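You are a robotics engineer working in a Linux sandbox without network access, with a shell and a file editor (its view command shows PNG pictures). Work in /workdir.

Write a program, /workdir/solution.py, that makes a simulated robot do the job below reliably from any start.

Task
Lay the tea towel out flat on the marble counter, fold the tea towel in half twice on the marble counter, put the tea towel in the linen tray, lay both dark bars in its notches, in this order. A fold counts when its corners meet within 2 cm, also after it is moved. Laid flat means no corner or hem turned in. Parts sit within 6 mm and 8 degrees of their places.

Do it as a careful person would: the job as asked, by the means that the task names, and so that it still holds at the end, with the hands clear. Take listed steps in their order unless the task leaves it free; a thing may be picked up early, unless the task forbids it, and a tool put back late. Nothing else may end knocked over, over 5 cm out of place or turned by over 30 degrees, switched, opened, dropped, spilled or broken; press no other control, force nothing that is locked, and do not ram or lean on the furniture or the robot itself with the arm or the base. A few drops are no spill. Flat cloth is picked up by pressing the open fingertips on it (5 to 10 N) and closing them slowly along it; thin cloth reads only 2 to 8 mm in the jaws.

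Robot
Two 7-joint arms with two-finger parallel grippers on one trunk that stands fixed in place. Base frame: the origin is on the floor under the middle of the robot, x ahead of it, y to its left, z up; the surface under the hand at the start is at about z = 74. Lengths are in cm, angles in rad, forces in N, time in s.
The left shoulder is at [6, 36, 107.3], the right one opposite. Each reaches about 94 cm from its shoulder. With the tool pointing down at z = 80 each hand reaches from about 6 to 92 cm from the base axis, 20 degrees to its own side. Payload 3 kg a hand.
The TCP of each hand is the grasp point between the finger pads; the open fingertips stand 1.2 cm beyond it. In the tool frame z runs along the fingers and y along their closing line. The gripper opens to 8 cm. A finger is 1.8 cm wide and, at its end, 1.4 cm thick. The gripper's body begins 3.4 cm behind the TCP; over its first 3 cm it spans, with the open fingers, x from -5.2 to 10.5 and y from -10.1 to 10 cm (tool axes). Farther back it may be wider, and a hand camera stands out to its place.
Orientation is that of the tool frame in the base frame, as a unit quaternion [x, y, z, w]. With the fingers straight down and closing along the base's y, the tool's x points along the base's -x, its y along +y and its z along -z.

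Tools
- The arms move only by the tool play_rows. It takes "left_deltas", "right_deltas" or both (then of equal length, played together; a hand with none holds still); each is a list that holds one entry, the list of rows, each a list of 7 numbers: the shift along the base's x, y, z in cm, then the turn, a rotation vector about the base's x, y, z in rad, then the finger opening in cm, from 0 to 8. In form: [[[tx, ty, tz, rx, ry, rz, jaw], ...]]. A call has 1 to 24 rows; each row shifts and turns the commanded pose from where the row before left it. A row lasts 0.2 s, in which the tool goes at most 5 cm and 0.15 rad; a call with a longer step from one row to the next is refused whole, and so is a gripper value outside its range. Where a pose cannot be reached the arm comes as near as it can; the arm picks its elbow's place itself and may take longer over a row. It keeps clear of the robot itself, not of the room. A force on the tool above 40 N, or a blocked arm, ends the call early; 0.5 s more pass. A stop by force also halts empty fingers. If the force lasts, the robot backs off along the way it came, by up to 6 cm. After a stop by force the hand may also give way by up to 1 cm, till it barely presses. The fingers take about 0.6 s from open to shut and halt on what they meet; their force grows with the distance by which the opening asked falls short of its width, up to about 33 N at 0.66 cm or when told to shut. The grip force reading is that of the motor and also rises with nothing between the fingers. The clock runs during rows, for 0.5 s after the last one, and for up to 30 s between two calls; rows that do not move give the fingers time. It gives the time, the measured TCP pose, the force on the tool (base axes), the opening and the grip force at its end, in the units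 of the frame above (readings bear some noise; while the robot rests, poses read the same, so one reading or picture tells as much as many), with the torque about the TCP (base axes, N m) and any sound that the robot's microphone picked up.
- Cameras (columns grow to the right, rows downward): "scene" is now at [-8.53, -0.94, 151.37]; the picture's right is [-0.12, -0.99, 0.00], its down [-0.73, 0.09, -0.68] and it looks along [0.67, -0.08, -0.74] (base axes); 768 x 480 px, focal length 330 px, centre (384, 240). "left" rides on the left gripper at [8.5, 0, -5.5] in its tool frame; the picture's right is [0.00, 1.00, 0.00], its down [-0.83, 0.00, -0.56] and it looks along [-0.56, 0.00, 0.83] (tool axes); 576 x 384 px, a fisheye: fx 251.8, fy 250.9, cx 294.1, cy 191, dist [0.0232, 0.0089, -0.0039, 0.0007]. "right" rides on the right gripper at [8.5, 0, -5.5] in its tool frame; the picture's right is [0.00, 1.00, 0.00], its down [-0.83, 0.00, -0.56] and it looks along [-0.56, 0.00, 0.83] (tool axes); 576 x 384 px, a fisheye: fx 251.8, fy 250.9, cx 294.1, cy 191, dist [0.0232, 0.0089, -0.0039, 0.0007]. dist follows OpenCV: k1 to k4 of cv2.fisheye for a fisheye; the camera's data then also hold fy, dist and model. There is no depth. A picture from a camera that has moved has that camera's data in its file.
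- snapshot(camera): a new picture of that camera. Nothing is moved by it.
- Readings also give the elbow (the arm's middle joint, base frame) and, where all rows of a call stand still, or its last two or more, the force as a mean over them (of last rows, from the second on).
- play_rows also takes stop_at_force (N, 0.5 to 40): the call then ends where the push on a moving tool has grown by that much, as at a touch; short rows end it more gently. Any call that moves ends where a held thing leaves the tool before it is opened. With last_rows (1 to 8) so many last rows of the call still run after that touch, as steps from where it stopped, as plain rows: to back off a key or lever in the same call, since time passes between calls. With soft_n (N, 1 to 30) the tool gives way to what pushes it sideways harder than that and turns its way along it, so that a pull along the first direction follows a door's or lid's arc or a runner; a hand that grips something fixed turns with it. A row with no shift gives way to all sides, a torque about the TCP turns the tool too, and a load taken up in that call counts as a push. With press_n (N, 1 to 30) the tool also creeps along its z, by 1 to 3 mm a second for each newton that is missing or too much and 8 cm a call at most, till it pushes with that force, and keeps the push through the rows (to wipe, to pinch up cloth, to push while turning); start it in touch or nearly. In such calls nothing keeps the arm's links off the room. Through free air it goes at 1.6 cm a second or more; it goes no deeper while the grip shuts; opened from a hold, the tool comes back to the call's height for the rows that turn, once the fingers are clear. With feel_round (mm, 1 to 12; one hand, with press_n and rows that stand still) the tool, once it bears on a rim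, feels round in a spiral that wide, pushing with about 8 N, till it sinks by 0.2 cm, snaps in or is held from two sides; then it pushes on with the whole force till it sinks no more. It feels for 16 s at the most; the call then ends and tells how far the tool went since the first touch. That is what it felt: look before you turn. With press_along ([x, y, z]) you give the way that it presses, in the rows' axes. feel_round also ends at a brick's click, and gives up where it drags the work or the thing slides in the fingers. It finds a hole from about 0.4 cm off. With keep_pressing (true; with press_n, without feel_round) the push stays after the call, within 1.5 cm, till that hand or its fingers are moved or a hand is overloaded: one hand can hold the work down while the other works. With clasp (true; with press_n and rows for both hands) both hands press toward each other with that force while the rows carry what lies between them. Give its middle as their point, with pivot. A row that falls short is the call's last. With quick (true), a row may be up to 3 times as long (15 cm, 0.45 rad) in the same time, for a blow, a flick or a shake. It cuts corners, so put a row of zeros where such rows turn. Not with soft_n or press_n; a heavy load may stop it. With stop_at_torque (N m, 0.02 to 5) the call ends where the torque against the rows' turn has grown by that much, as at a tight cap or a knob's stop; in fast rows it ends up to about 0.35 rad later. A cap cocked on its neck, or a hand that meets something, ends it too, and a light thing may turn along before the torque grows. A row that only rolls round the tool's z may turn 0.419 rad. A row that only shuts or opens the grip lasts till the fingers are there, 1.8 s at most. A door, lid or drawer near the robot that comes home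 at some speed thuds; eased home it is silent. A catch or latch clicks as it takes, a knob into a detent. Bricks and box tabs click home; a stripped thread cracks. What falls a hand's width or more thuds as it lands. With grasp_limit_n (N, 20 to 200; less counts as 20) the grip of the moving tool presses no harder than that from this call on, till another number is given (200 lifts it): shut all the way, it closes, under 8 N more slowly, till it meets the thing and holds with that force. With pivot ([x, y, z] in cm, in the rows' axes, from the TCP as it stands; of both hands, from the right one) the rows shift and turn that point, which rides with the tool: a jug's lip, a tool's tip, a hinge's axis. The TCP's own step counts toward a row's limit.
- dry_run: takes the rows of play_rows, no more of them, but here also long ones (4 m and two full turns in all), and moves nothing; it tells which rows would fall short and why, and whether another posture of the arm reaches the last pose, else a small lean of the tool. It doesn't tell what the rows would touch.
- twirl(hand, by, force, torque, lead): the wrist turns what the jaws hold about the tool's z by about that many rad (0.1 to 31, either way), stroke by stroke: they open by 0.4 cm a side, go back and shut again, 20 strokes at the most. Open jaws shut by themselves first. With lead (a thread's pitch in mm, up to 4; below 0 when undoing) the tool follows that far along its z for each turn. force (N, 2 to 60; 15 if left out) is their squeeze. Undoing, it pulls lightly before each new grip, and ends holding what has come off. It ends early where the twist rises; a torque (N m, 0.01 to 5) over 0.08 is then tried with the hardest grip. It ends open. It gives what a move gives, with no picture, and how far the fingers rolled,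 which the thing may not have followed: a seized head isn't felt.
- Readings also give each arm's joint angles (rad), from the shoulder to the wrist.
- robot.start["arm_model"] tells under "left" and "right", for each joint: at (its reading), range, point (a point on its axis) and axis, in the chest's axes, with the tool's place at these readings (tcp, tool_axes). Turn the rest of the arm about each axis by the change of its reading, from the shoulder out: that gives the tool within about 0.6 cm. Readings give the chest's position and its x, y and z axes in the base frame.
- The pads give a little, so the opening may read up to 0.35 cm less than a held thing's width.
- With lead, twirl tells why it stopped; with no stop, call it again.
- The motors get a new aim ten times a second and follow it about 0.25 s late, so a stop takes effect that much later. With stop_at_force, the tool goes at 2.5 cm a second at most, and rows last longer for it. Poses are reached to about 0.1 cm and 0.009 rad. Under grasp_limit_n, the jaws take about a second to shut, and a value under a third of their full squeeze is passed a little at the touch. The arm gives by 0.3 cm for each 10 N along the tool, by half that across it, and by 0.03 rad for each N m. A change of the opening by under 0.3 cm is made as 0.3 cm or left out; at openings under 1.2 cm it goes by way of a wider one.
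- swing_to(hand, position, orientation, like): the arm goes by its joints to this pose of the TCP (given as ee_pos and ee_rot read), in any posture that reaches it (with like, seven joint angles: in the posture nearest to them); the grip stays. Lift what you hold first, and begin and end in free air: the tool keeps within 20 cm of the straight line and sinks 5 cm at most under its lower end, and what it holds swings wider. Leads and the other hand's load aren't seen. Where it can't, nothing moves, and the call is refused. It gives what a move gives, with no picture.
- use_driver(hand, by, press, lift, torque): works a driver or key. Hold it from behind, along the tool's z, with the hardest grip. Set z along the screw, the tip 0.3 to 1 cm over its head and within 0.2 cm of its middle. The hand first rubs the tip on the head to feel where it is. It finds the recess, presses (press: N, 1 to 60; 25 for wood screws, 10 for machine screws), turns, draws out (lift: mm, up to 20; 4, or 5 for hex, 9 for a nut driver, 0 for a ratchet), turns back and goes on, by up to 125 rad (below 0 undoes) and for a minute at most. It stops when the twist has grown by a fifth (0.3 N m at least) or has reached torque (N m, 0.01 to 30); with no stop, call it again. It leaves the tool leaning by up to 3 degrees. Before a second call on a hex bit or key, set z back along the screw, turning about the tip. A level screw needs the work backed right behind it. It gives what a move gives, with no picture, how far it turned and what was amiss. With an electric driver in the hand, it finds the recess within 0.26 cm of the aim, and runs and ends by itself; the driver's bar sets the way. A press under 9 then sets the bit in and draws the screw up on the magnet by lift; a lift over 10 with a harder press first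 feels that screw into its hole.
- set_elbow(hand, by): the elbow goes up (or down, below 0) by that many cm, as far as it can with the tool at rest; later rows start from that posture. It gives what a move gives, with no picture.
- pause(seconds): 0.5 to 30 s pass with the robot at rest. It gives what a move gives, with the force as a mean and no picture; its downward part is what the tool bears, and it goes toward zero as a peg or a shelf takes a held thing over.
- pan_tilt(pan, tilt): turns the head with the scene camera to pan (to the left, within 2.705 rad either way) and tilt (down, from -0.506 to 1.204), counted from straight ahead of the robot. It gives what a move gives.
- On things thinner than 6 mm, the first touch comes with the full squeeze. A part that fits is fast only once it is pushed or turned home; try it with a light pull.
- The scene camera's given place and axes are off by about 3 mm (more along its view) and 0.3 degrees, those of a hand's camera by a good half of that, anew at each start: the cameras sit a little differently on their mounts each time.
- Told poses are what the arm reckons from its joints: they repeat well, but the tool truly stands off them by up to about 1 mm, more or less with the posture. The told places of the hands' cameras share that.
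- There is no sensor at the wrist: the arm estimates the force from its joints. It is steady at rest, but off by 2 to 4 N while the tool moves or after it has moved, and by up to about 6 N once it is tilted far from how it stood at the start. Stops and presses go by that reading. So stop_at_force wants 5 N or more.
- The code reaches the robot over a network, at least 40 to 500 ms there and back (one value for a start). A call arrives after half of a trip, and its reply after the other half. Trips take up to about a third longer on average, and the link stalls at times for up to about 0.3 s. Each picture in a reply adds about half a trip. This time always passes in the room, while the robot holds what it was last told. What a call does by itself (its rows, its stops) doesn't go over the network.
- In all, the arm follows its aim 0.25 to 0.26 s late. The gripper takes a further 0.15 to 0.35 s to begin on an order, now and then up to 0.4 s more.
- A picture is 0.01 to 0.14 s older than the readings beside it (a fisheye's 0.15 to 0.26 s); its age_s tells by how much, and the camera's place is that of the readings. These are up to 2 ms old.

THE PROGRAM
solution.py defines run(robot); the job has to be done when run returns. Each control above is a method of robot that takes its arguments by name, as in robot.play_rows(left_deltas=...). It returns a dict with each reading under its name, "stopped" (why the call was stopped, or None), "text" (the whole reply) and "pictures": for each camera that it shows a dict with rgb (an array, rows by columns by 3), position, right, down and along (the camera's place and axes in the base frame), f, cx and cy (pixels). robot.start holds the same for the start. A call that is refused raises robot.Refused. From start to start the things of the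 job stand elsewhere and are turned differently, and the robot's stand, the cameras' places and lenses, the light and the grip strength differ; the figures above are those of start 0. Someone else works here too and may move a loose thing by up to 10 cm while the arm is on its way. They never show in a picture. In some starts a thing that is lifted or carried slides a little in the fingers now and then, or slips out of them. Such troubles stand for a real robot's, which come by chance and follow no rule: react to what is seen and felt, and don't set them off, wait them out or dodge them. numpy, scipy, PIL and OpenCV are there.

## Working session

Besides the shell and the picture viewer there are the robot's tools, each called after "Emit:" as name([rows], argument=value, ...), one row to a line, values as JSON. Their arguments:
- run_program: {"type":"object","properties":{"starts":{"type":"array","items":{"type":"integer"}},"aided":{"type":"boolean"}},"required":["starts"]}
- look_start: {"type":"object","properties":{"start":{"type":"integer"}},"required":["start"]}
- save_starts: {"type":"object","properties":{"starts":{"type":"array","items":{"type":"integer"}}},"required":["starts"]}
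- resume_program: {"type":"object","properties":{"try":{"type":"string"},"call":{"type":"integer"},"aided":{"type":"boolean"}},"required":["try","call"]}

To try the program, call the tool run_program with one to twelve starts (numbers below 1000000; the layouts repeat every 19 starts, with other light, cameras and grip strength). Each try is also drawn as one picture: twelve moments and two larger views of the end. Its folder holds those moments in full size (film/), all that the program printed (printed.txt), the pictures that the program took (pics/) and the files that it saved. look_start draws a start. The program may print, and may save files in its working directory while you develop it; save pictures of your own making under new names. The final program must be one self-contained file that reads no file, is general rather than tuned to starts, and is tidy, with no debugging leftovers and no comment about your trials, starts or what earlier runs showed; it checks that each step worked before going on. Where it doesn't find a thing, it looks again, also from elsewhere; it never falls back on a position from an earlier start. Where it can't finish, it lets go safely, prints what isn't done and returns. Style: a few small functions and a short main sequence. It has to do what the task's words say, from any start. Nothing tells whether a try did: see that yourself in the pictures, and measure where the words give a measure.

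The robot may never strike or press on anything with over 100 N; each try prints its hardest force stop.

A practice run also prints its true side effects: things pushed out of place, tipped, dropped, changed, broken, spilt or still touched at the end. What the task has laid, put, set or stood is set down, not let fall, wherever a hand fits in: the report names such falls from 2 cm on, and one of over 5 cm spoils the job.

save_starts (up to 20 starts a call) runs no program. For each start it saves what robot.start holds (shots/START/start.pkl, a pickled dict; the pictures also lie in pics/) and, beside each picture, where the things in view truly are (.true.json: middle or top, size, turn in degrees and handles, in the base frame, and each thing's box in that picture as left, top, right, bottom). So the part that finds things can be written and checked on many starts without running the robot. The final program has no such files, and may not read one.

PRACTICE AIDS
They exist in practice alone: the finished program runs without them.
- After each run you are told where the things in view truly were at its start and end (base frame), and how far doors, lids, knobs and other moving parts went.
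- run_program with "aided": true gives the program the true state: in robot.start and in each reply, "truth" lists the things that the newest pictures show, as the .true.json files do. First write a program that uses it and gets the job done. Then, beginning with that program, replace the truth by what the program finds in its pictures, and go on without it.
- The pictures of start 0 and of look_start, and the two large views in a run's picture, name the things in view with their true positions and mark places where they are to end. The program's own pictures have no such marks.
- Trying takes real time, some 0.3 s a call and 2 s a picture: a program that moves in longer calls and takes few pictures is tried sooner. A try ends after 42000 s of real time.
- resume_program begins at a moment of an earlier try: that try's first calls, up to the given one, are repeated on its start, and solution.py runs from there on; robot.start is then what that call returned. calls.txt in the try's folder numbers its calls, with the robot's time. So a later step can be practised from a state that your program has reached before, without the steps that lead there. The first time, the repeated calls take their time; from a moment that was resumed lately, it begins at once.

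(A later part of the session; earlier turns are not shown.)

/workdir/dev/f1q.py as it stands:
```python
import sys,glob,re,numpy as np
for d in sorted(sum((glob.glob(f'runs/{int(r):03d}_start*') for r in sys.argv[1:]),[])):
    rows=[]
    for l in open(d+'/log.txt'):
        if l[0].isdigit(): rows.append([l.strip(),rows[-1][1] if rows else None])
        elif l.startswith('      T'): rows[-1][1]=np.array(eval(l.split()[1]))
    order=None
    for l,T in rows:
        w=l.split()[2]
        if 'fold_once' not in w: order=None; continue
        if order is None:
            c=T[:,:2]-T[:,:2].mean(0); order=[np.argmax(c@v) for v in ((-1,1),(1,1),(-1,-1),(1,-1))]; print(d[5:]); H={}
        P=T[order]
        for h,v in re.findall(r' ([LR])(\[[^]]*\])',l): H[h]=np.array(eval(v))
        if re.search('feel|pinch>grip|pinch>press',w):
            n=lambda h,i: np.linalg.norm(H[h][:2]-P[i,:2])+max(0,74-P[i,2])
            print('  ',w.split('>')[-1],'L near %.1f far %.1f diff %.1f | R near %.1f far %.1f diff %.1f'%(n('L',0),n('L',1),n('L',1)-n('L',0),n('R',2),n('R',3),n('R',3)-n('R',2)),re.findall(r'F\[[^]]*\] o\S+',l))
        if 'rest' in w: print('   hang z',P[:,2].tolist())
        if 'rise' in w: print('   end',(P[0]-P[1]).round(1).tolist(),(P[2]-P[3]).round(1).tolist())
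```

```bash
cd /workdir; for d in runs/046_*; do mkdir -p keep/$(basename $d); cp -r $d/pics keep/$(basename $d)/; done; python dev/story.py 46 30; python dev/f1q.py 46 | grep -v press | cut -c1-130; python dev/fq.py 46 | grep -E "NL| h " | cut -c1-150
```

```text
s19 [0] 19:Lc0(1,0.23) ~ 29tail:Rc2(3,0.44) △ 43:Rc1(2,0.27) LAY U1.95@54(0.97) SMOOTH U0.63@67(0.98) F1 72:L0.27R0.48 strip80=1.0,3.3 {towel is out of shape} {towel is not folded and in the} BAR DRAG DRAG BAR shift0.2 shift0.4
s20 [0] 19:Lc0(2,0.25) ~ 29tail:Rc2(4,0.53) △ 43:Rc1(2,0.25) LAY U0.84@54(0.99) F1 59:L0.61R0.48 strip67=1.0,0.9 F2 71:L0.64 pack77=1.8 pack85=2.4 CLAMP tray102=1.4 BAR DRAG BAR shift-0.5 shift-0.3
s22 [0] 19:Lc0(1,0.67) ~ !20: the held thing left t {stopped in row 5 (left hand): } 32:Lc0(1,0.46) ~ 43tail:Rc2(2,0.76) △ 57:Rc1(1,0.53) LAY !58: the held thing left t {stopped in row 3 (right hand):} 71:Lc0(15,0.35) ~ 84tail:Rc1(1,0.37) △ 104:Lc3(1,0.76) ~ !105: the held thing left t {stopped in row 3 (left hand): } 117:Lc3(1,0.28) ~ 128tail:Rc1(1,0.67) △ 148:Lc0(1,0.23) ~ 160tail:Rc1(10,0.41) △ 180:Lc3(3,0.41) ~ !181: the held thing left t {stopped in row 3 (left hand): } {towel is not laid flat} {towel is not folded and in the} BAR BAR shift0.25 shift0.15
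s25 [0] 21:Lc0(1,0.0) 25:Lc0(1,0.42) ~ 35tail:Rc2(4,0.19) △ !48: the held thing left t 49:Rc1(1,0.15) LAY U1.96@60(0.97) SMOOTH U0.60@73(0.99) F1 78:L0.57R0.65 strip86=2.6,4.1 {towel is out of shape} {towel is not folded and in the} BAR BAR BAR {something is in the fingers' w} BAR shift0.3 shift2.05
s27 [0] 19:Lc0(2,0.26) ~ 29tail:Rc2(3,0.66) △ 43:Rc1(2,0.26) LAY U1.13@54(0.97) SMOOTH U0.66@67(0.98) F1 72:L0.48R0.51 strip80=1.7,1.4 F2 84:L1.16 pack90=22.9 pack96=22.9 {towel is out of shape} {towel is not folded and in the} BAR BAR shift-0.1 shift-0.1
s28 [0] DRAW !17: the force on the tool !23: the force on the tool 24:Lc0(2,0.27) ~ 34tail:Rc2(4,0.24) △ 48:Rc1(2,0.27) LAY U1.84@59(0.92) SMOOTH U1.62@72(0.94) SMOOTH U1.46@85(0.95) SMOOTH U1.49@98(0.94) SMOOTH U1.43@111(0.95) DRAW !116: the force on the tool FLAP !126: the force on the tool 127:Lc0(3,0.24) ~ 137tail:Rc2(1,0.0) 141tail:Rc2(1,0.46) △ !142: the held thing left t {stopped in row 3 (right hand):} FLAP 162:Lc3(2,0.38) ~ 174tail:Rc2(2,0.3) △ {towel is not laid flat} {towel is not folded and in the} BAR {something is in the fingers' w} BAR BAR shift0.15 shift-0.4
s31 [393] 19:Lc0(2,0.26) ~ 29tail:Rc2(2,0.24) △ 43:Rc1(1,0.24) LAY U0.55@54(0.99) F1 59:L0.36R0.48 strip67=1.2,1.4 F2 71:L0.84 pack77=2.3 pack83=1.5 pack91=2.7 CLAMP tray108=5.2 BAR {grip missed the bar} DRAG BAR DRAG DRAG {bars are not both in their not}
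s33 [0] DRAW 24:Lc0(1,0.25) ~ 34tail:Rc2(2,0.47) △ 54:Lc3(1,0.27) ~ 64tail:Rc1(1,0.89) △ 78:Rc2(0,0.27) LAY U3.58@89(0.95) SMOOTH U0.61@102(1.0) F1 107:L0.47R0.46 strip115=3.2,2.7 {towel is out of shape} {towel is not folded and in the} BAR BAR shift-1.05 shift-0.8
046_start19
   feel L near 17.3 far 18.0 diff 0.8 | R near 17.0 far 18.4 diff 1.4 ['F[1,0,0] o4.79', 'F[1,-1,0] o4.81']
   grip L near 15.9 far 16.0 diff 0.1 | R near 14.8 far 16.8 diff 2.0 ['F[2,1,9] o0.27', 'F[-3,-1,11] o0.48']
   hang z [76.2, 76.3, 78.4, 74.5]
   end [-1.0, -0.3, 0.0] [3.3, 0.0, -0.2]
046_start20
   feel L near 17.2 far 18.1 diff 0.8 | R near 17.0 far 18.3 diff 1.3 ['F[0,0,2] o4.75', 'F[-1,1,0] o4.94']
   grip L near 15.6 far 15.9 diff 0.3 | R near 15.1 far 16.4 diff 1.4 ['F[-1,0,9] o0.61', 'F[-3,0,11] o0.48']
   hang z [76.4, 76.6, 76.4, 75.9]
   end [-0.8, 0.6, 0.0] [-0.3, 0.8, 0.1]
046_start25
   feel L near 17.1 far 18.4 diff 1.3 | R near 16.1 far 18.5 diff 2.4 ['F[0,1,0] o4.75', 'F[-2,-2,2] o4.75']
   grip L near 15.1 far 16.8 diff 1.7 | R near 14.2 far 17.0 diff 2.8 ['F[-2,0,8] o0.57', 'F[-4,0,9] o0.65']
   hang z [77.7, 74.7, 78.0, 74.5]
   end [2.5, 0.6, 0.3] [3.6, 1.8, 1.0]
046_start27
   feel L near 17.3 far 18.1 diff 0.8 | R near 17.0 far 18.6 diff 1.6 ['F[2,-1,1] o4.78', 'F[1,-1,1] o4.79']
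   grip L near 15.9 far 16.0 diff 0.2 | R near 15.1 far 16.5 diff 1.4 ['F[1,0,10] o0.48', 'F[1,0,9] o0.51']
   hang z [76.1, 76.3, 76.5, 76.1]
   end [-1.4, 0.9, 0.1] [-1.0, 1.0, 0.1]
046_start31
   feel L near 17.0 far 18.0 diff 1.0 | R near 16.7 far 18.4 diff 1.8 ['F[0,-1,0] o4.78', 'F[0,-1,0] o4.7']
   grip L near 15.7 far 15.8 diff 0.1 | R near 14.8 far 16.5 diff 1.6 ['F[1,0,8] o0.36', 'F[-1,1,10] o0.48']
   hang z [76.2, 76.3, 76.9, 76.2]
   end [-0.9, 0.6, 0.5] [-0.8, 1.1, -0.2]
046_start33
   feel L near 16.7 far 18.6 diff 1.9 | R near 16.8 far 18.4 diff 1.6 ['F[0,2,-1] o4.85', 'F[1,2,0] o4.81']
   grip L near 14.4 far 17.2 diff 2.7 | R near 14.6 far 16.8 diff 2.2 ['F[-2,1,9] o0.47', 'F[-3,0,11] o0.46']
   hang z [77.8, 74.6, 77.3, 74.8]
   end [3.1, -0.6, 0.2] [2.6, 0.4, 0.8]
19 NL FL NR FR [[46.8, 30.8, 74.1], [81.6, 29.6, 74.1], [46.6, -13.6, 74.1], [81.6, -15.2, 75.1]]
20 NL FL NR FR [[36.7, 40.1, 74.2], [71.6, 38.3, 74.5], [35.8, -4.9, 74.2], [70.7, -6.6, 74.1]]
   75 release>rise>move [43.8, 40.2, 74.2] FL NR FR [[0.8, -0.8, -0.1], [0.2, 0.1, 1.3], [0.8, 0.1, 1.1]] h 1.1 3d 1.8
   91 take_corners>grip [32.5, 8.2, 77.0] FL NR FR [[1.0, 0.2, -0.8], [-0.1, 0.0, 0.2], [0.4, 0.8, 0.0]] h 1.1 3d 1.5
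   102 view>see_cloth>look [50.9, -45.8, 75.1] FL NR FR [[0.5, 0.6, -0.2], [0.2, 0.3, 1.1], [0.4, 0.8, 0.7]] h 0.9 3d 1.4
25 NL FL NR FR [[41.8, 30.8, 74.2], [76.9, 29.9, 74.1], [42.6, -13.1, 74.9], [77.0, -15.1, 74.1]]
27 NL FL NR FR [[41.1, 35.7, 74.2], [75.9, 34.6, 74.1], [40.8, -9.1, 74.2], [76.0, -10.7, 74.1]]
   88 release>rise>move [44.8, 35.8, 74.2] FL NR FR [[1.5, -0.9, -0.1], [1.7, -1.3, 1.6], [-2.7, -22.7, 0.9]] h 22.9 3d 22.9
   94 pat>rise>move [44.8, 35.8, 74.1] FL NR FR [[1.5, -0.8, 0.0], [1.5, -1.3, 1.3], [-2.7, -22.7, 1.0]] h 22.9 3d 22.9
31 NL FL NR FR [[42.0, 39.8, 74.8], [76.5, 39.4, 74.2], [42.2, -4.6, 74.2], [77.0, -6.1, 74.5]]
   75 release>rise>move [45.4, 39.9, 74.6] FL NR FR [[0.8, -0.6, -0.5], [0.4, 0.0, 1.1], [1.1, -0.2, 1.7]] h 1.1 3d 2.3
   81 pat>rise>move [45.4, 39.9, 74.6] FL NR FR [[0.8, -0.6, -0.5], [0.1, 0.1, 0.6], [1.0, 0.2, 0.8]] h 1.0 3d 1.5
   97 take_corners>grip [36.7, 9.3, 76.3] FL NR FR [[1.0, 0.2, -0.6], [-0.1, -0.1, 0.3], [0.7, 0.6, 0.8]] h 1.1 3d 1.5
   108 view>see_cloth>look [55.2, -46.4, 75.7] FL NR FR [[0.3, 0.1, -0.8], [1.3, 0.7, 2.0], [5.2, -0.1, 0.7]] h 5.2 3d 5.2
33 NL FL NR FR [[46.3, 43.4, 74.1], [81.2, 43.4, 75.1], [46.1, -1.0, 75.3], [81.1, -1.4, 74.1]]
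```

```bash
cd /workdir; ls; wc -l src/*; ls runs | tail -20; cat dev/build.sh; cat dev/f3.py
```

```text
__pycache__
dev
keep
old
pics
runs
shots
solution.py
src
start0
v
   55 src/p0_head.py
  264 src/p1_see.py
  142 src/p2_things.py
  176 src/p3_move.py
  310 src/p4_towel.py
  148 src/p5_fold.py
  109 src/p6_bars.py
 1204 total
044_start100
044_start101
044_start102
044_start104
044_start105
044_start106
045_start11
045_start13
045_start16
045_start2
045_start29
045_start43
046_start19
046_start20
046_start22
046_start25
046_start27
046_start28
046_start31
046_start33
#!/bin/bash
# build.sh [experiment]  -> solution.py ; "final" leaves the wrapper out
cd /workdir
if [ "$1" = final ]; then cat src/p*.py > solution.py; else cat src/p*.py dev/spy.py ${1:+dev/$1.py} > solution.py; fi
python -m py_compile solution.py && wc -l solution.py


TRIES, ROUNDS = 1, 7
_fold_again = fold_again
def pat(arms, site, side):
    quad = in_order(outline(view(arms, site, "left", (max(site.front - 2, NEAREST - 2) + 14, site.lane - 13 * side), 99, TOP + 0.9)), way(0))
    corner, opposite = quad[[1, 3] if side > 0 else [0, 2]]
    arms.jaw["left"] = 0
    arms.touch_down(left=pose(corner + 2.5 * unit(opposite - corner), TOUCH, 0)); arms.press(6, left=[]); arms.rise("left")
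def fold_again(arms, site, side):
    side = _fold_again(arms, site, side)
    if START % 2: pat(arms, site, side)
    return side
def sits_well(arms, line):
    arms.move(right=[pose(line.at + 3 * way(line.angle - 90), 90, line.angle - 90)])
    log("   line", P(line))
    bar_shift(arms.look("right"), line)
    return True
def trial(robot):
    global ROUNDS
    arms = Arms(robot)
    site = survey(arms)
    try: stow_towel(arms, site)
    except Trouble as trouble: print("Not done:", trouble)
    ROUNDS = 5
    arms.move(left=[parked(site, "left")])
    try: lay_bars(arms, site)
    except Trouble as trouble: print("Not done:", trouble)
```

```bash
cd /workdir; cat src/p0_head.py src/p3_move.py
```

```text
"""Spread a tea towel, fold it twice, put it in the linen tray and lay two bars across it.

Lengths are in cm and angles in degrees, in the robot's base frame.
"""
from collections import namedtuple
from contextlib import suppress
from itertools import product, takewhile

import cv2
import numpy as np
from scipy import ndimage
from scipy.optimize import least_squares, minimize
from scipy.spatial.transform import Rotation

TOP = 74.0                      # height of the counter
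TOUCH = 75.4                    # TCP height with the fingertips on cloth
LONG, SHORT = 45.0, 35.0        # the towel's sides
STRIPE = 1.765                  # width of its stripes
PUSH = 10                       # N with which the fingertips bear on cloth
CLEAR = 0.10                    # the worst misfit of a corner that lies open
INSET = 1.7                     # a corner is pinched this far along its hem
SPAN = 41.2                     # between the hands when they hold a long hem taut
OVERHANG = 4.0                  # of the folded towel's corner, to take it by its faces
TRAY = (28.0, 22.8)             # outer size of the tray
RIM, END_WALL = 78.6, 77.3      # heights of its notched walls and of its end walls
NOTCH, NOTCH_FLOOR = 6.0, 77.3  # how far the notches lie from its middle, and their height
BAR = (24.4, 1.6)               # length and thickness of a bar
GRIP_HEIGHT = 1.5               # of the TCP over a held bar's underside
TRIES, ROUNDS = 8, 14           # fresh starts with the towel, and rounds of looking and acting in a step
PATIENCE = 3000                 # seconds after which the towel is given up
NEAREST = 38.0                  # the hands rise freely only this far from the trunk
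HANDS = ("left", "right")
SHOULDER = {"left": np.array([6, 36, 107.3]), "right": np.array([6, -36, 107.3])}
MID_YAW = {"left": -65, "right": 35}    # the middle of each wrist's turning range
DOWN = Rotation.from_quat([0, 1, 0, 0])


class Trouble(Exception):
    """A step did not work out."""


def unit(v):
    return np.asarray(v, float) / np.linalg.norm(v)


def way(angle):
    return np.array([np.cos(np.radians(angle)), np.sin(np.radians(angle))])


def heading(v):
    return np.degrees(np.arctan2(v[1], v[0]))


def left_of(v):
    return np.array([-v[1], v[0]])


# ---------------------------------------------------------------- moving

def pose(at, z, yaw, lean=0.0):
    """A hand's pose: it faces the heading yaw, and its fingers point to the right of straight down by lean."""
    return np.array([at[0], at[1], z, yaw, lean], float)


def raised(spot, z):
    return pose(spot, z, *spot[3:])


def wrist_turn(hand, yaw):
    """The heading as it lies within the hand's turning range."""
    return (yaw - MID_YAW[hand] + 180) % 360 - 180 + MID_YAW[hand]


Edge = namedtuple("Edge", "at along inward")


def over(hand, edge, z):
    """The pose over a point of an edge, with the jaws across it."""
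    return pose(edge.at, z, wrist_turn(hand, heading(edge.along)))


def orientation(hand, spot):
    """The tool's orientation for a pose, tipped outward where the arm is too short for it and inward where cramped."""
    out, angles = spot[:3] - SHOULDER[hand], np.arange(-40, 80) * 0.015
    turn = Rotation.from_euler("xz", [-spot[4], spot[3]], degrees=True) * DOWN
    tips = Rotation.from_rotvec(np.outer(angles, unit([out[1], -out[0], 0]))) * turn
    fingers = tips.apply([0, 0, 1])
    wrist = out - 20.7 * fingers
    along = (wrist * fingers).sum(1)
    stretch = np.hypot(along, np.linalg.norm(wrist - along[:, None] * fingers, axis=1) - 8.8)
    strain = np.abs(stretch - np.clip(stretch, np.clip(spot[2] - 58, 19, 27), 70))
    return tips[int(np.argmin(strain + 0.5 * np.abs(angles)))]


class Arms:
    """Both arms and the cameras."""

    def __init__(self, robot):
        self.robot, self.state = robot, dict(robot.start)
        self.jaw = {hand: self.opening(hand) * (self.opening(hand) > 2) for hand in HANDS}
        self.white = {}

    def at(self, hand):
        return np.array(self.state[hand + "_ee_pos"], float)

    def turn(self, hand):
        return Rotation.from_quat(self.state[hand + "_ee_rot"])

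    def here(self, hand, z=None):
        """The upright pose nearest to the hand's, at height z if that is given."""
        q = (self.turn(hand) * DOWN.inv()).as_quat()
        yaw = wrist_turn(hand, np.degrees(2 * np.arctan2(q[2], q[3])))
        return pose(self.at(hand), z or self.at(hand)[2], yaw)

    def aloft(self, hand, z):
        """The upright pose over the hand, at height z or more."""
        x, y, height, yaw, _ = self.here(hand)
        return pose((max(x, NEAREST), y), max(z, height), yaw)

    def opening(self, hand):
        return min(self.state[hand + "_opening"], 8.0)

    def holds(self, hand):
        return self.jaw[hand] == 0 and self.opening(hand) > 0.08

    def play(self, rows, **options):
        """Play rows for one or both hands and tell whether they were cut short."""
        deltas = {hand + "_deltas": [np.asarray(r, float).tolist()] for hand, r in rows.items()}
        try:
            self.state.update(self.robot.play_rows(**deltas, **options))
        except self.robot.Refused as refusal:
            raise Trouble(f"a move was refused: {refusal}") from refusal
        return bool(self.state["stopped"])

    def leg(self, hand, start, turn, end, count):
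        """The rows that take a hand from a pose, held at the given turn, to another."""
        extra = (turn * orientation(hand, start).inv()).as_rotvec()
        turns = Rotation.concatenate([Rotation.from_rotvec(extra * (1 - s)) * orientation(hand, start + (end - start) * s)
                                      for s in np.linspace(0, 1, count + 1)])
        shift = np.tile((end - start)[:3] / count, (count, 1))
        return np.c_[shift, (turns[1:] * turns[:-1].inv()).as_rotvec(), np.full(count, self.jaw[hand])]

    def rows(self, paths, step):
        """The rows that take the hands through their lists of poses together."""
        rows, starts = {hand: [] for hand in paths}, {hand: (self.here(hand), self.turn(hand)) for hand in paths}
        for ends in zip(*paths.values()):
            count, excess = 1, 2
            while excess > 1:
                legs = {hand: self.leg(hand, *starts[hand], end, count) for hand, end in zip(paths, ends)}
                excess = max(np.linalg.norm(leg[:, :6].reshape(-1, 2, 3) / [[step], [0.145]], axis=2).max()
                             for leg in legs.values())
                count = int(np.ceil(count * excess))
            for hand, end in zip(paths, ends):
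                rows[hand] += list(legs[hand])
                starts[hand] = end, orientation(hand, end)
        return rows

    def move(self, step=4.8, **paths):
        """Move the hands through their lists of poses, by at most step in a row."""
        rows = self.rows(paths, step)
        for first in range(0, max(map(len, rows.values()), default=0), 24):
            if self.play({hand: r[first:first + 24] for hand, r in rows.items()}):
                raise Trouble(self.state["stopped"].split(";")[0])
        for hand, path in paths.items():
            if np.linalg.norm(self.at(hand) - path[-1][:3]) > 1.5:
                raise Trouble(f"the {hand} hand did not get where it was sent")

    def feel(self, force, **paths):
        """Move slowly and tell whether a push of that force ended the move."""
        return self.play(self.rows(paths, 0.5), stop_at_force=force)

    def grip(self, width, *hands):
        self.jaw.update(dict.fromkeys(hands, width))
        self.play(dict.fromkeys(hands, [[0] * 6 + [width]]))

    def press(self, force, **steps):
        """Bear down on what lies under the fingertips, then go on through rows while pressing."""
        steps = {hand: [[0] * 6 + [self.jaw[hand]]] * 4 + rows for hand, rows in steps.items()}
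        for first in range(0, max(map(len, steps.values())), 24):
            self.play({hand: rows[first:first + 24] for hand, rows in steps.items()}, press_n=force)

    def touch_down(self, **spots):
        """Bring the fingertips to just over the cloth, or to whatever they meet first."""
        self.move(**{hand: [raised(spot, max(self.at(hand)[2] - 4, 80.5)), raised(spot, 80.5)] for hand, spot in spots.items()})
        self.feel(10, **{hand: [raised(spot, TOUCH + 0.8)] for hand, spot in spots.items()})

    def pinch(self, width, **edges):
        """Press the open fingertips on the cloth and close them along it, from wider apart if they catch nothing.

        One finger sweeps an edge inward against the other. Where an edge has no inward, both close alike.
        """
        for extra in (0, 0.9, 1.8):
            self.jaw.update(dict.fromkeys(edges, width + extra))
            widths, step = np.linspace(width + extra, 1.4, round((width + extra - 1.4) / 0.6) + 1, retstep=True)
            self.touch_down(**{hand: over(hand, edge._replace(at=edge.at + (widths[0] / 2 - 2) * edge.inward), TOUCH)
                               for hand, edge in edges.items()})
            self.press(PUSH, **{hand: [[*edge.inward * -step / 2, 0, 0, 0, 0, w] for w in widths[1:]]
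                                for hand, edge in edges.items()})
            self.grip(0, *edges)
            edges = {hand: edge for hand, edge in edges.items() if not self.holds(hand)}
            if not edges:
                return
        raise Trouble("the pinch caught no cloth")

    def rise(self, *hands, z=88):
        self.move(**{hand: [self.here(hand, max(81.5, self.at(hand)[2])), self.aloft(hand, z)] for hand in hands})

    def release(self, width, *hands):
        self.grip(width, *hands)
        self.rise(*hands)

    def stroke(self, force, width, **strokes):
        """Press the fingertips on something at one pose and slide it to another."""
        self.jaw.update(dict.fromkeys(strokes, width))
        self.move(**{hand: [raised(start, 88)] for hand, (start, _) in strokes.items()})
        self.touch_down(**{hand: start for hand, (start, _) in strokes.items()})
        self.press(force, **self.rows({hand: [raised(end, self.at(hand)[2])] for hand, (_, end) in strokes.items()}, 0.6))
        self.rise(*strokes)

    def attempts(self, count):
        """Count attempts for as long as there is time for them."""
        return takewhile(lambda _: self.state["t"] < PATIENCE, range(count))

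    def rest(self, seconds):
        self.state.update(self.robot.pause(seconds=seconds))

    def look(self, camera):
        pic = self.robot.snapshot(camera=camera)["pictures"][camera]
        if camera not in self.white:
            self.white[camera] = marble_white(pic["rgb"])
        return balanced(pic, self.white[camera])
```

```bash
cd /workdir; cat src/p4_towel.py
```

```text
# ---------------------------------------------------------------- finding the way about

Site = namedtuple("Site", "front left back lane")


def first_sight(arms):
    for tilt in (0.85, 0.7, 1.0, 0.85):
        counter = find_counter(arms.look("scene"))
        if counter:
            return counter
        arms.robot.pan_tilt(pan=0, tilt=tilt)
    raise Trouble("the marble counter does not show")


def look_with_both(arms, x, y, z):
    arms.move(left=[pose((x, y + 22), z, 0)], right=[pose((x, y - 22), z, 0)])
    arms.rest(0.5)
    return [arms.look(hand) for hand in HANDS]


def survey(arms):
    """The marble's edges, how far back it is free, and the y of the middle of the towel's place."""
    rough = first_sight(arms)
    fronts = [seen.front for seen in map(find_counter, look_with_both(arms, rough.front + 11, rough.left - 50, 107))
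              if seen and abs(seen.front - rough.front - 1.5) < 2.5]
    counter = Counter(max(fronts, default=rough.front + 1.5) + 0.25, rough.left)
    card = find_card(look_with_both(arms, counter.front + 23, counter.left - 46, 116), counter)
    lane = np.clip(counter.left - 34, 8, 21)
    back = min([counter.front + 45] + [x for x, y in card if y > lane - 24])
    return Site(*counter, max(back, counter.front + 30), lane)


def parked(site, hand):
    return pose((site.front + 10, site.lane + {"left": 26, "right": -44}[hand]), 104, 0)


def see_cloth(arms, site, hand, z=TOP + 0.1):
    cloth = Cloth(arms.look(hand), site, z)
    if cloth.mask.sum() < 60 * cloth.res ** 2:
        raise Trouble("the towel does not show")
    return cloth


def view(arms, site, hand, at, height, z=TOP + 0.1):
    """The towel at the level z, as one hand's camera sees it from over a place."""
    arms.jaw[hand] = 1.5
    arms.move(**{hand: [pose((max(at[0], NEAREST), at[1]), height, 0)]})
    return see_cloth(arms, site, hand, z)


def overview(arms, site):
    """The towel as seen from over its place, or else from over the tray."""
    arms.move(right=[parked(site, "right")])
    with suppress(Trouble):
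        cloth = view(arms, site, "left", (site.front + 12, site.lane + 2), 107)
        if cloth.points(cloth.mask)[:, 1].mean() > site.lane - 28:
            return cloth
    arms.move(left=[parked(site, "left")])
    return view(arms, site, "right", (site.front + 12, site.lane - 44), 107)


def abreast(y, span, *points):
    """Paths for both hands, facing each other, through points (x, z) or (x, z, lean)."""
    return {hand: [pose((x, y + side * span / 2), z, -90 * side, -side * sum(lean)) for x, z, *lean in points]
            for hand, side in zip(HANDS, (1, -1))}


def put_down(arms, site):
    """Lower what cloth the hands hold on to the counter, and take them clear."""
    paths = {}
    for hand in HANDS:
        if arms.holds(hand) and (arms.at(hand)[2] > 82 or arms.at(hand)[0] < site.front):
            start = arms.aloft(hand, 88)
            spot = pose((site.front + 14, np.clip(start[1], site.lane - 18, site.lane + 18)), *start[2:])
            paths[hand] = [start, spot, raised(spot, 81)]
    with suppress(Trouble):
        arms.move(step=3, **paths)
    with suppress(Trouble):
        arms.release(4, *HANDS)


# ---------------------------------------------------------------- spreading the towel

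def long_edge(corner):
    """The point of the long hem that is pinched to hold a corner."""
    across = left_of(corner.long)
    return Edge(corner.at + INSET * corner.long, corner.long, across * np.sign(across @ corner.short))


def handed(corner, hand):
    """The corner with that hem taken as its long one which the hand would hold at the front of the flat towel."""
    if (left_of(corner.long) @ corner.short > 0) == (hand == "left"):
        return corner
    return corner._replace(long=corner.short, short=corner.long)


def can_pinch(site, hand, corner):
    spot = over(hand, long_edge(handed(corner, hand)), TOUCH)
    return (np.linalg.norm(spot[:2] - SHOULDER[hand][:2]) < 80 and abs(spot[3] - MID_YAW[hand]) < 155
            and site.front - 1.5 < spot[0] < site.back - 9)


def draw_in(arms, site, hand, corner):
    """Slide a corner inward if it lies so near the counter's edge that a finger would miss the top."""
    edge = long_edge(corner)
    lack = site.front + 0.3 - (edge.at - 2 * edge.inward)[0]
    if lack < 0:
        return corner
    x, y = corner.at + 5 * unit(corner.long + corner.short)
    at, slide = np.array([max(x, site.front + 2), y]), (lack + 1.5) * way(0)
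    arms.stroke(PUSH, 0, **{hand: (pose(at, TOUCH, 0), pose(at + slide, TOUCH, 0))})
    return corner._replace(at=corner.at + slide)


def pinch_corners(arms, site, **corners):
    """Hover over the corners and pinch them if they lie open in a close picture; tell whether they did."""
    corners = {hand: draw_in(arms, site, hand, handed(corner, hand)) for hand, corner in corners.items()}
    arms.jaw.update(dict.fromkeys(corners, 6))
    arms.move(**{hand: [over(hand, long_edge(corner), z) for z in (max(arms.at(hand)[2] - 8, 88), 87)]
                 for hand, corner in corners.items()})
    edges = {}
    for hand, corner in corners.items():
        again = [handed(c, hand) for c in find_corners(Cloth(arms.look(hand), site), CLEAR)]
        again = [c for c in again if np.linalg.norm(c.at - corner.at) < 3 and c.long @ corner.long > 0.8]
        if not again:
            return False
        edges[hand] = long_edge(again[0])
    arms.pinch(4.8, **edges)
    return True


def pinch_tip(arms, hand, cloth, outward):
    """Pinch the part of the towel that stands out farthest in a direction."""
    along = way(MID_YAW[hand] + (heading(outward) - MID_YAW[hand]) % 180 - 90)
    edge = Edge(tip_of(cloth, outward)[0], along, -outward)
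    arms.move(**{hand: [over(hand, edge, max(arms.at(hand)[2] - 8, 92))]})
    arms.pinch(5.4, **{hand: edge})


def pinch_flap(arms, site, cloth):
    """Pinch one of the narrowest tips of the towel's outline with the left hand."""
    tips = [(outward, *tip_of(cloth, outward)) for outward in map(way, range(0, 360, 15))]
    tips = [(area * np.random.uniform(1, 1.5), outward) for outward, (x, y), area in tips
            if site.front + 1 - 2 * outward[0] < x < site.back - 9 and site.lane - 24 < y < site.left - 3]
    if not tips:
        return fetch_towel(arms, site, cloth)
    pinch_tip(arms, "left", cloth, min(tips, key=lambda tip: tip[0])[1])


def fetch_towel(arms, site, cloth):
    """Pinch a towel that has strayed from its place anywhere, to bring it back."""
    points = cloth.points(~cloth.grown(~cloth.mask, 3) & (cloth.x > site.front + 1))
    if not len(points):
        raise Trouble("the towel is out of reach")
    at = points[np.argmin(np.linalg.norm(points - points.mean(0) - np.random.normal(0, 2, 2), axis=1))]
    hand = "left" if at[1] > site.lane - 20 else "right"
    arms.move(**{other: [pose((max(at[0], NEAREST), at[1]), 100, 0) if other == hand else parked(site, other)] for other in HANDS})
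    arms.pinch(6, **{hand: Edge(at, way(0), np.zeros(2))})
    arms.rise(hand, z=122)
    raise Trouble("the towel has to come back to its place")


def trail(arms, site):
    """Hang the towel from the left hand and draw it along the counter, so that its lowest corner trails behind."""
    x, end = site.front + 13, min(site.left - 4, site.lane + 28)
    arms.move(left=[pose((x, arms.at("left")[1]), 104, arms.here("left")[3]), pose((x, end - 39), 138, -90),
                    pose((x, end - 54), 136, -90)], right=[parked(site, "right")] * 3)
    arms.rest(1)
    arms.move(step=3, left=[pose((x, end - 50), 132, -90), pose((x, end - 21), 122, -90), pose((x, end), 101, -90)])


def pinch_tail(arms, site):
    """Pinch the trailing end with the right hand, after making room for it where the trail is short."""
    head = arms.at("left")
    cloth = view(arms, site, "right", (site.front + 11, head[1] - 42), 102)
    lack = 24 - head[1] + tip_of(cloth, way(-90))[0][1]
    if lack > 0:
        arms.move(step=3, left=[pose(head[:2] + (0, min(lack, 14)), max(head[2] - lack - 4, 82), -90)])
        cloth = see_cloth(arms, site, "right")
    if arms.at("left")[1] - tip_of(cloth, way(-90))[0][1] < 21:
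        raise Trouble("the towel does not trail")
    pinch_tip(arms, "right", cloth, way(-90))


def lay_diagonal(arms, site):
    """Stretch the towel, held by opposite corners, and lay it as a triangle whose free corners point at the robot."""
    y, span = min(site.lane + 29, site.left - 5) - 25, np.clip(np.linalg.norm(arms.at("left") - arms.at("right")), 27.5, 46)
    near, far = max(site.front - 3, NEAREST - 2), min(site.front + 30, site.back - 7)
    arms.rise("right", z=82)
    arms.move(**abreast(y, span, (site.front + 10, 108), (near, 106)))
    arms.feel(8, **abreast(y, 51, (near, 106)))
    span = arms.at("left")[1] - arms.at("right")[1] - 2
    arms.move(step=2.5, **abreast(y, span, (near, 100), (near + 7, 96), (far, 84)))
    arms.release(4, "right")


def pinch_mate(arms, site):
    """Pinch the triangle's free corner that shares a long hem with the one in the left hand, if it lies on top."""
    held = arms.at("left")[:2]
    cloth = view(arms, site, "right", (site.front + 9, held[1] - 36), 101)
    for corner in (handed(c, "right") for c in find_corners(cloth, CLEAR)):
        hem = held - corner.at
        if (SHORT + 0.5 < np.linalg.norm(hem) < LONG + 1 and hem[0] > 7 and unit(hem) @ corner.long > 0.8
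                and can_pinch(site, "right", corner) and lies_on_top(cloth, corner)):
            return pinch_corners(arms, site, right=corner)
    return False


def lay_flat(arms, site):
    """Hang the towel by its long hem and lay it down toward the robot."""
    arms.rise(*HANDS, z=84)
    arms.move(**abreast(site.lane, 35, (site.front + 14, 115)))
    arms.feel(10, **abreast(site.lane, SPAN, (site.front + 14, 115)))
    span = arms.at("left")[1] - arms.at("right")[1]
    if span < 38:
        raise Trouble("the hands hold no long hem")
    x = np.clip(site.back + 2.5, site.front + 37.5, site.front + 42)
    arms.move(step=3, **abreast(site.lane, span, (x, 113, 10), (x, 110.5, 10)))
    arms.rest(1.5)
    arms.move(step=3.5, **abreast(site.lane, span, (x - 8, 105.5, 10), (x - 33.5, 79.8),
                                  (min(x - 33.5, site.front + 5.3), 79.8)))
    arms.release(5, *HANDS)


def front_line(site):
    """The x at which the spread towel's near hem belongs: behind the counter's edge if there is room for that."""
    return np.clip(site.back - SHORT - 0.5, site.front - 2, site.front + 1.5)


def slide_sheet(arms, site, points, x):
    """Press on the spread towel at two points and slide them till they lie abreast at x."""
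    goals = np.c_[[x, x], site.lane + np.array([0.5, -0.5]) * np.linalg.norm(points[0] - points[1])]
    arms.stroke(PUSH, 8, **{hand: (pose(at, TOUCH, 0), pose(goal, TOUCH, 0)) for hand, at, goal in zip(HANDS, points, goals)})


def smooth(arms, site, sheet):
    """Slide the towel till its near hem hangs over the counter's edge and falls open, and draw it back."""
    slide_sheet(arms, site, sheet.at([14, -14], [-8.5] * 2), site.front + 2)
    depth = min(30, site.back - 5 - front_line(site))
    slide_sheet(arms, site, np.array([(site.front - 7 + depth, site.lane + y) for y in (14, -14)]), front_line(site) + depth)


def square_up(arms, site, sheet):
    """Slide the spread towel on to its place."""
    depth = 9 if sheet_corners(sheet)[:2, 0].mean() > front_line(site) + 2 else min(28, site.back - 6 - front_line(site))
    slide_sheet(arms, site, sheet.at([14, -14], [depth - SHORT / 2] * 2), front_line(site) + depth + 0.5)


def spread_by_hem(arms, site, cloth, sheet):
    """Lay a nearly flat towel down anew by its two near corners, if they lie open."""
    corners = find_corners(cloth, CLEAR + 0.03)
    hem = {hand: c for hand, at in zip(HANDS, sheet_corners(sheet)) for c in corners
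           if np.linalg.norm(c.at - at) < 2 and can_pinch(site, hand, c)}
    if len(hem) < 2 or not pinch_corners(arms, site, **hem):
        return False
    lay_flat(arms, site)
    return True


def spread_by_corner(arms, site, cloth):
    """From one corner, get the one opposite, then the other end of its long hem, and lay the towel down.

    Where a corner does not show, the towel is left stretched out, which brings others to light.
    """
    corners = [c for c in find_corners(cloth, CLEAR + 0.02) if can_pinch(site, "left", c) and c.at[1] > site.lane - 20]
    corners.sort(key=lambda c: c.misfit + 0.02 * (handed(c, "left") is not c) + 0.002 * (c.at[0] - c.at[1]))
    arms.move(right=[arms.aloft("right", 95), parked(site, "right")])
    by_corner = any(pinch_corners(arms, site, left=corner) for corner in corners[:3])
    if not by_corner:
        pinch_flap(arms, site, overview(arms, site))
    trail(arms, site)
    pinch_tail(arms, site)
    lay_diagonal(arms, site)
    if by_corner and pinch_mate(arms, site):
        lay_flat(arms, site)
    else:
        arms.release(4, "left")


def in_place(site, sheet):
    near = sheet_corners(sheet)[:2]
    behind = near[:, 0] - front_line(site)
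    return -1.8 < behind.min() and behind.max() < 7 and np.ptp(behind) < 5 and abs(near[:, 1].mean() - site.lane) < 6


def spread(arms, site):
    """Lay the towel out flat, and give how it lies."""
    remedies = 0
    for done in arms.attempts(ROUNDS):
        cloth, sheet = overview(arms, site), None
        with suppress(Trouble):
            sheet = fit_sheet(cloth, site.front)
        try:
            if not sheet or sheet.misfit > 0.11 or remedies > 3:
                remedies = 0
                spread_by_corner(arms, site, cloth)
            elif unevenness(sheet) > 1 + min(0.08 * done, 0.5):
                remedies += 1
                if remedies % 2 or not spread_by_hem(arms, site, cloth, sheet):
                    smooth(arms, site, sheet)
            elif not in_place(site, sheet):
                square_up(arms, site, sheet)
            else:
                return sheet
        except Trouble as trouble:
            print("Spreading the towel again:", trouble)
            put_down(arms, site)
    raise Trouble("the towel is not laid flat")
```

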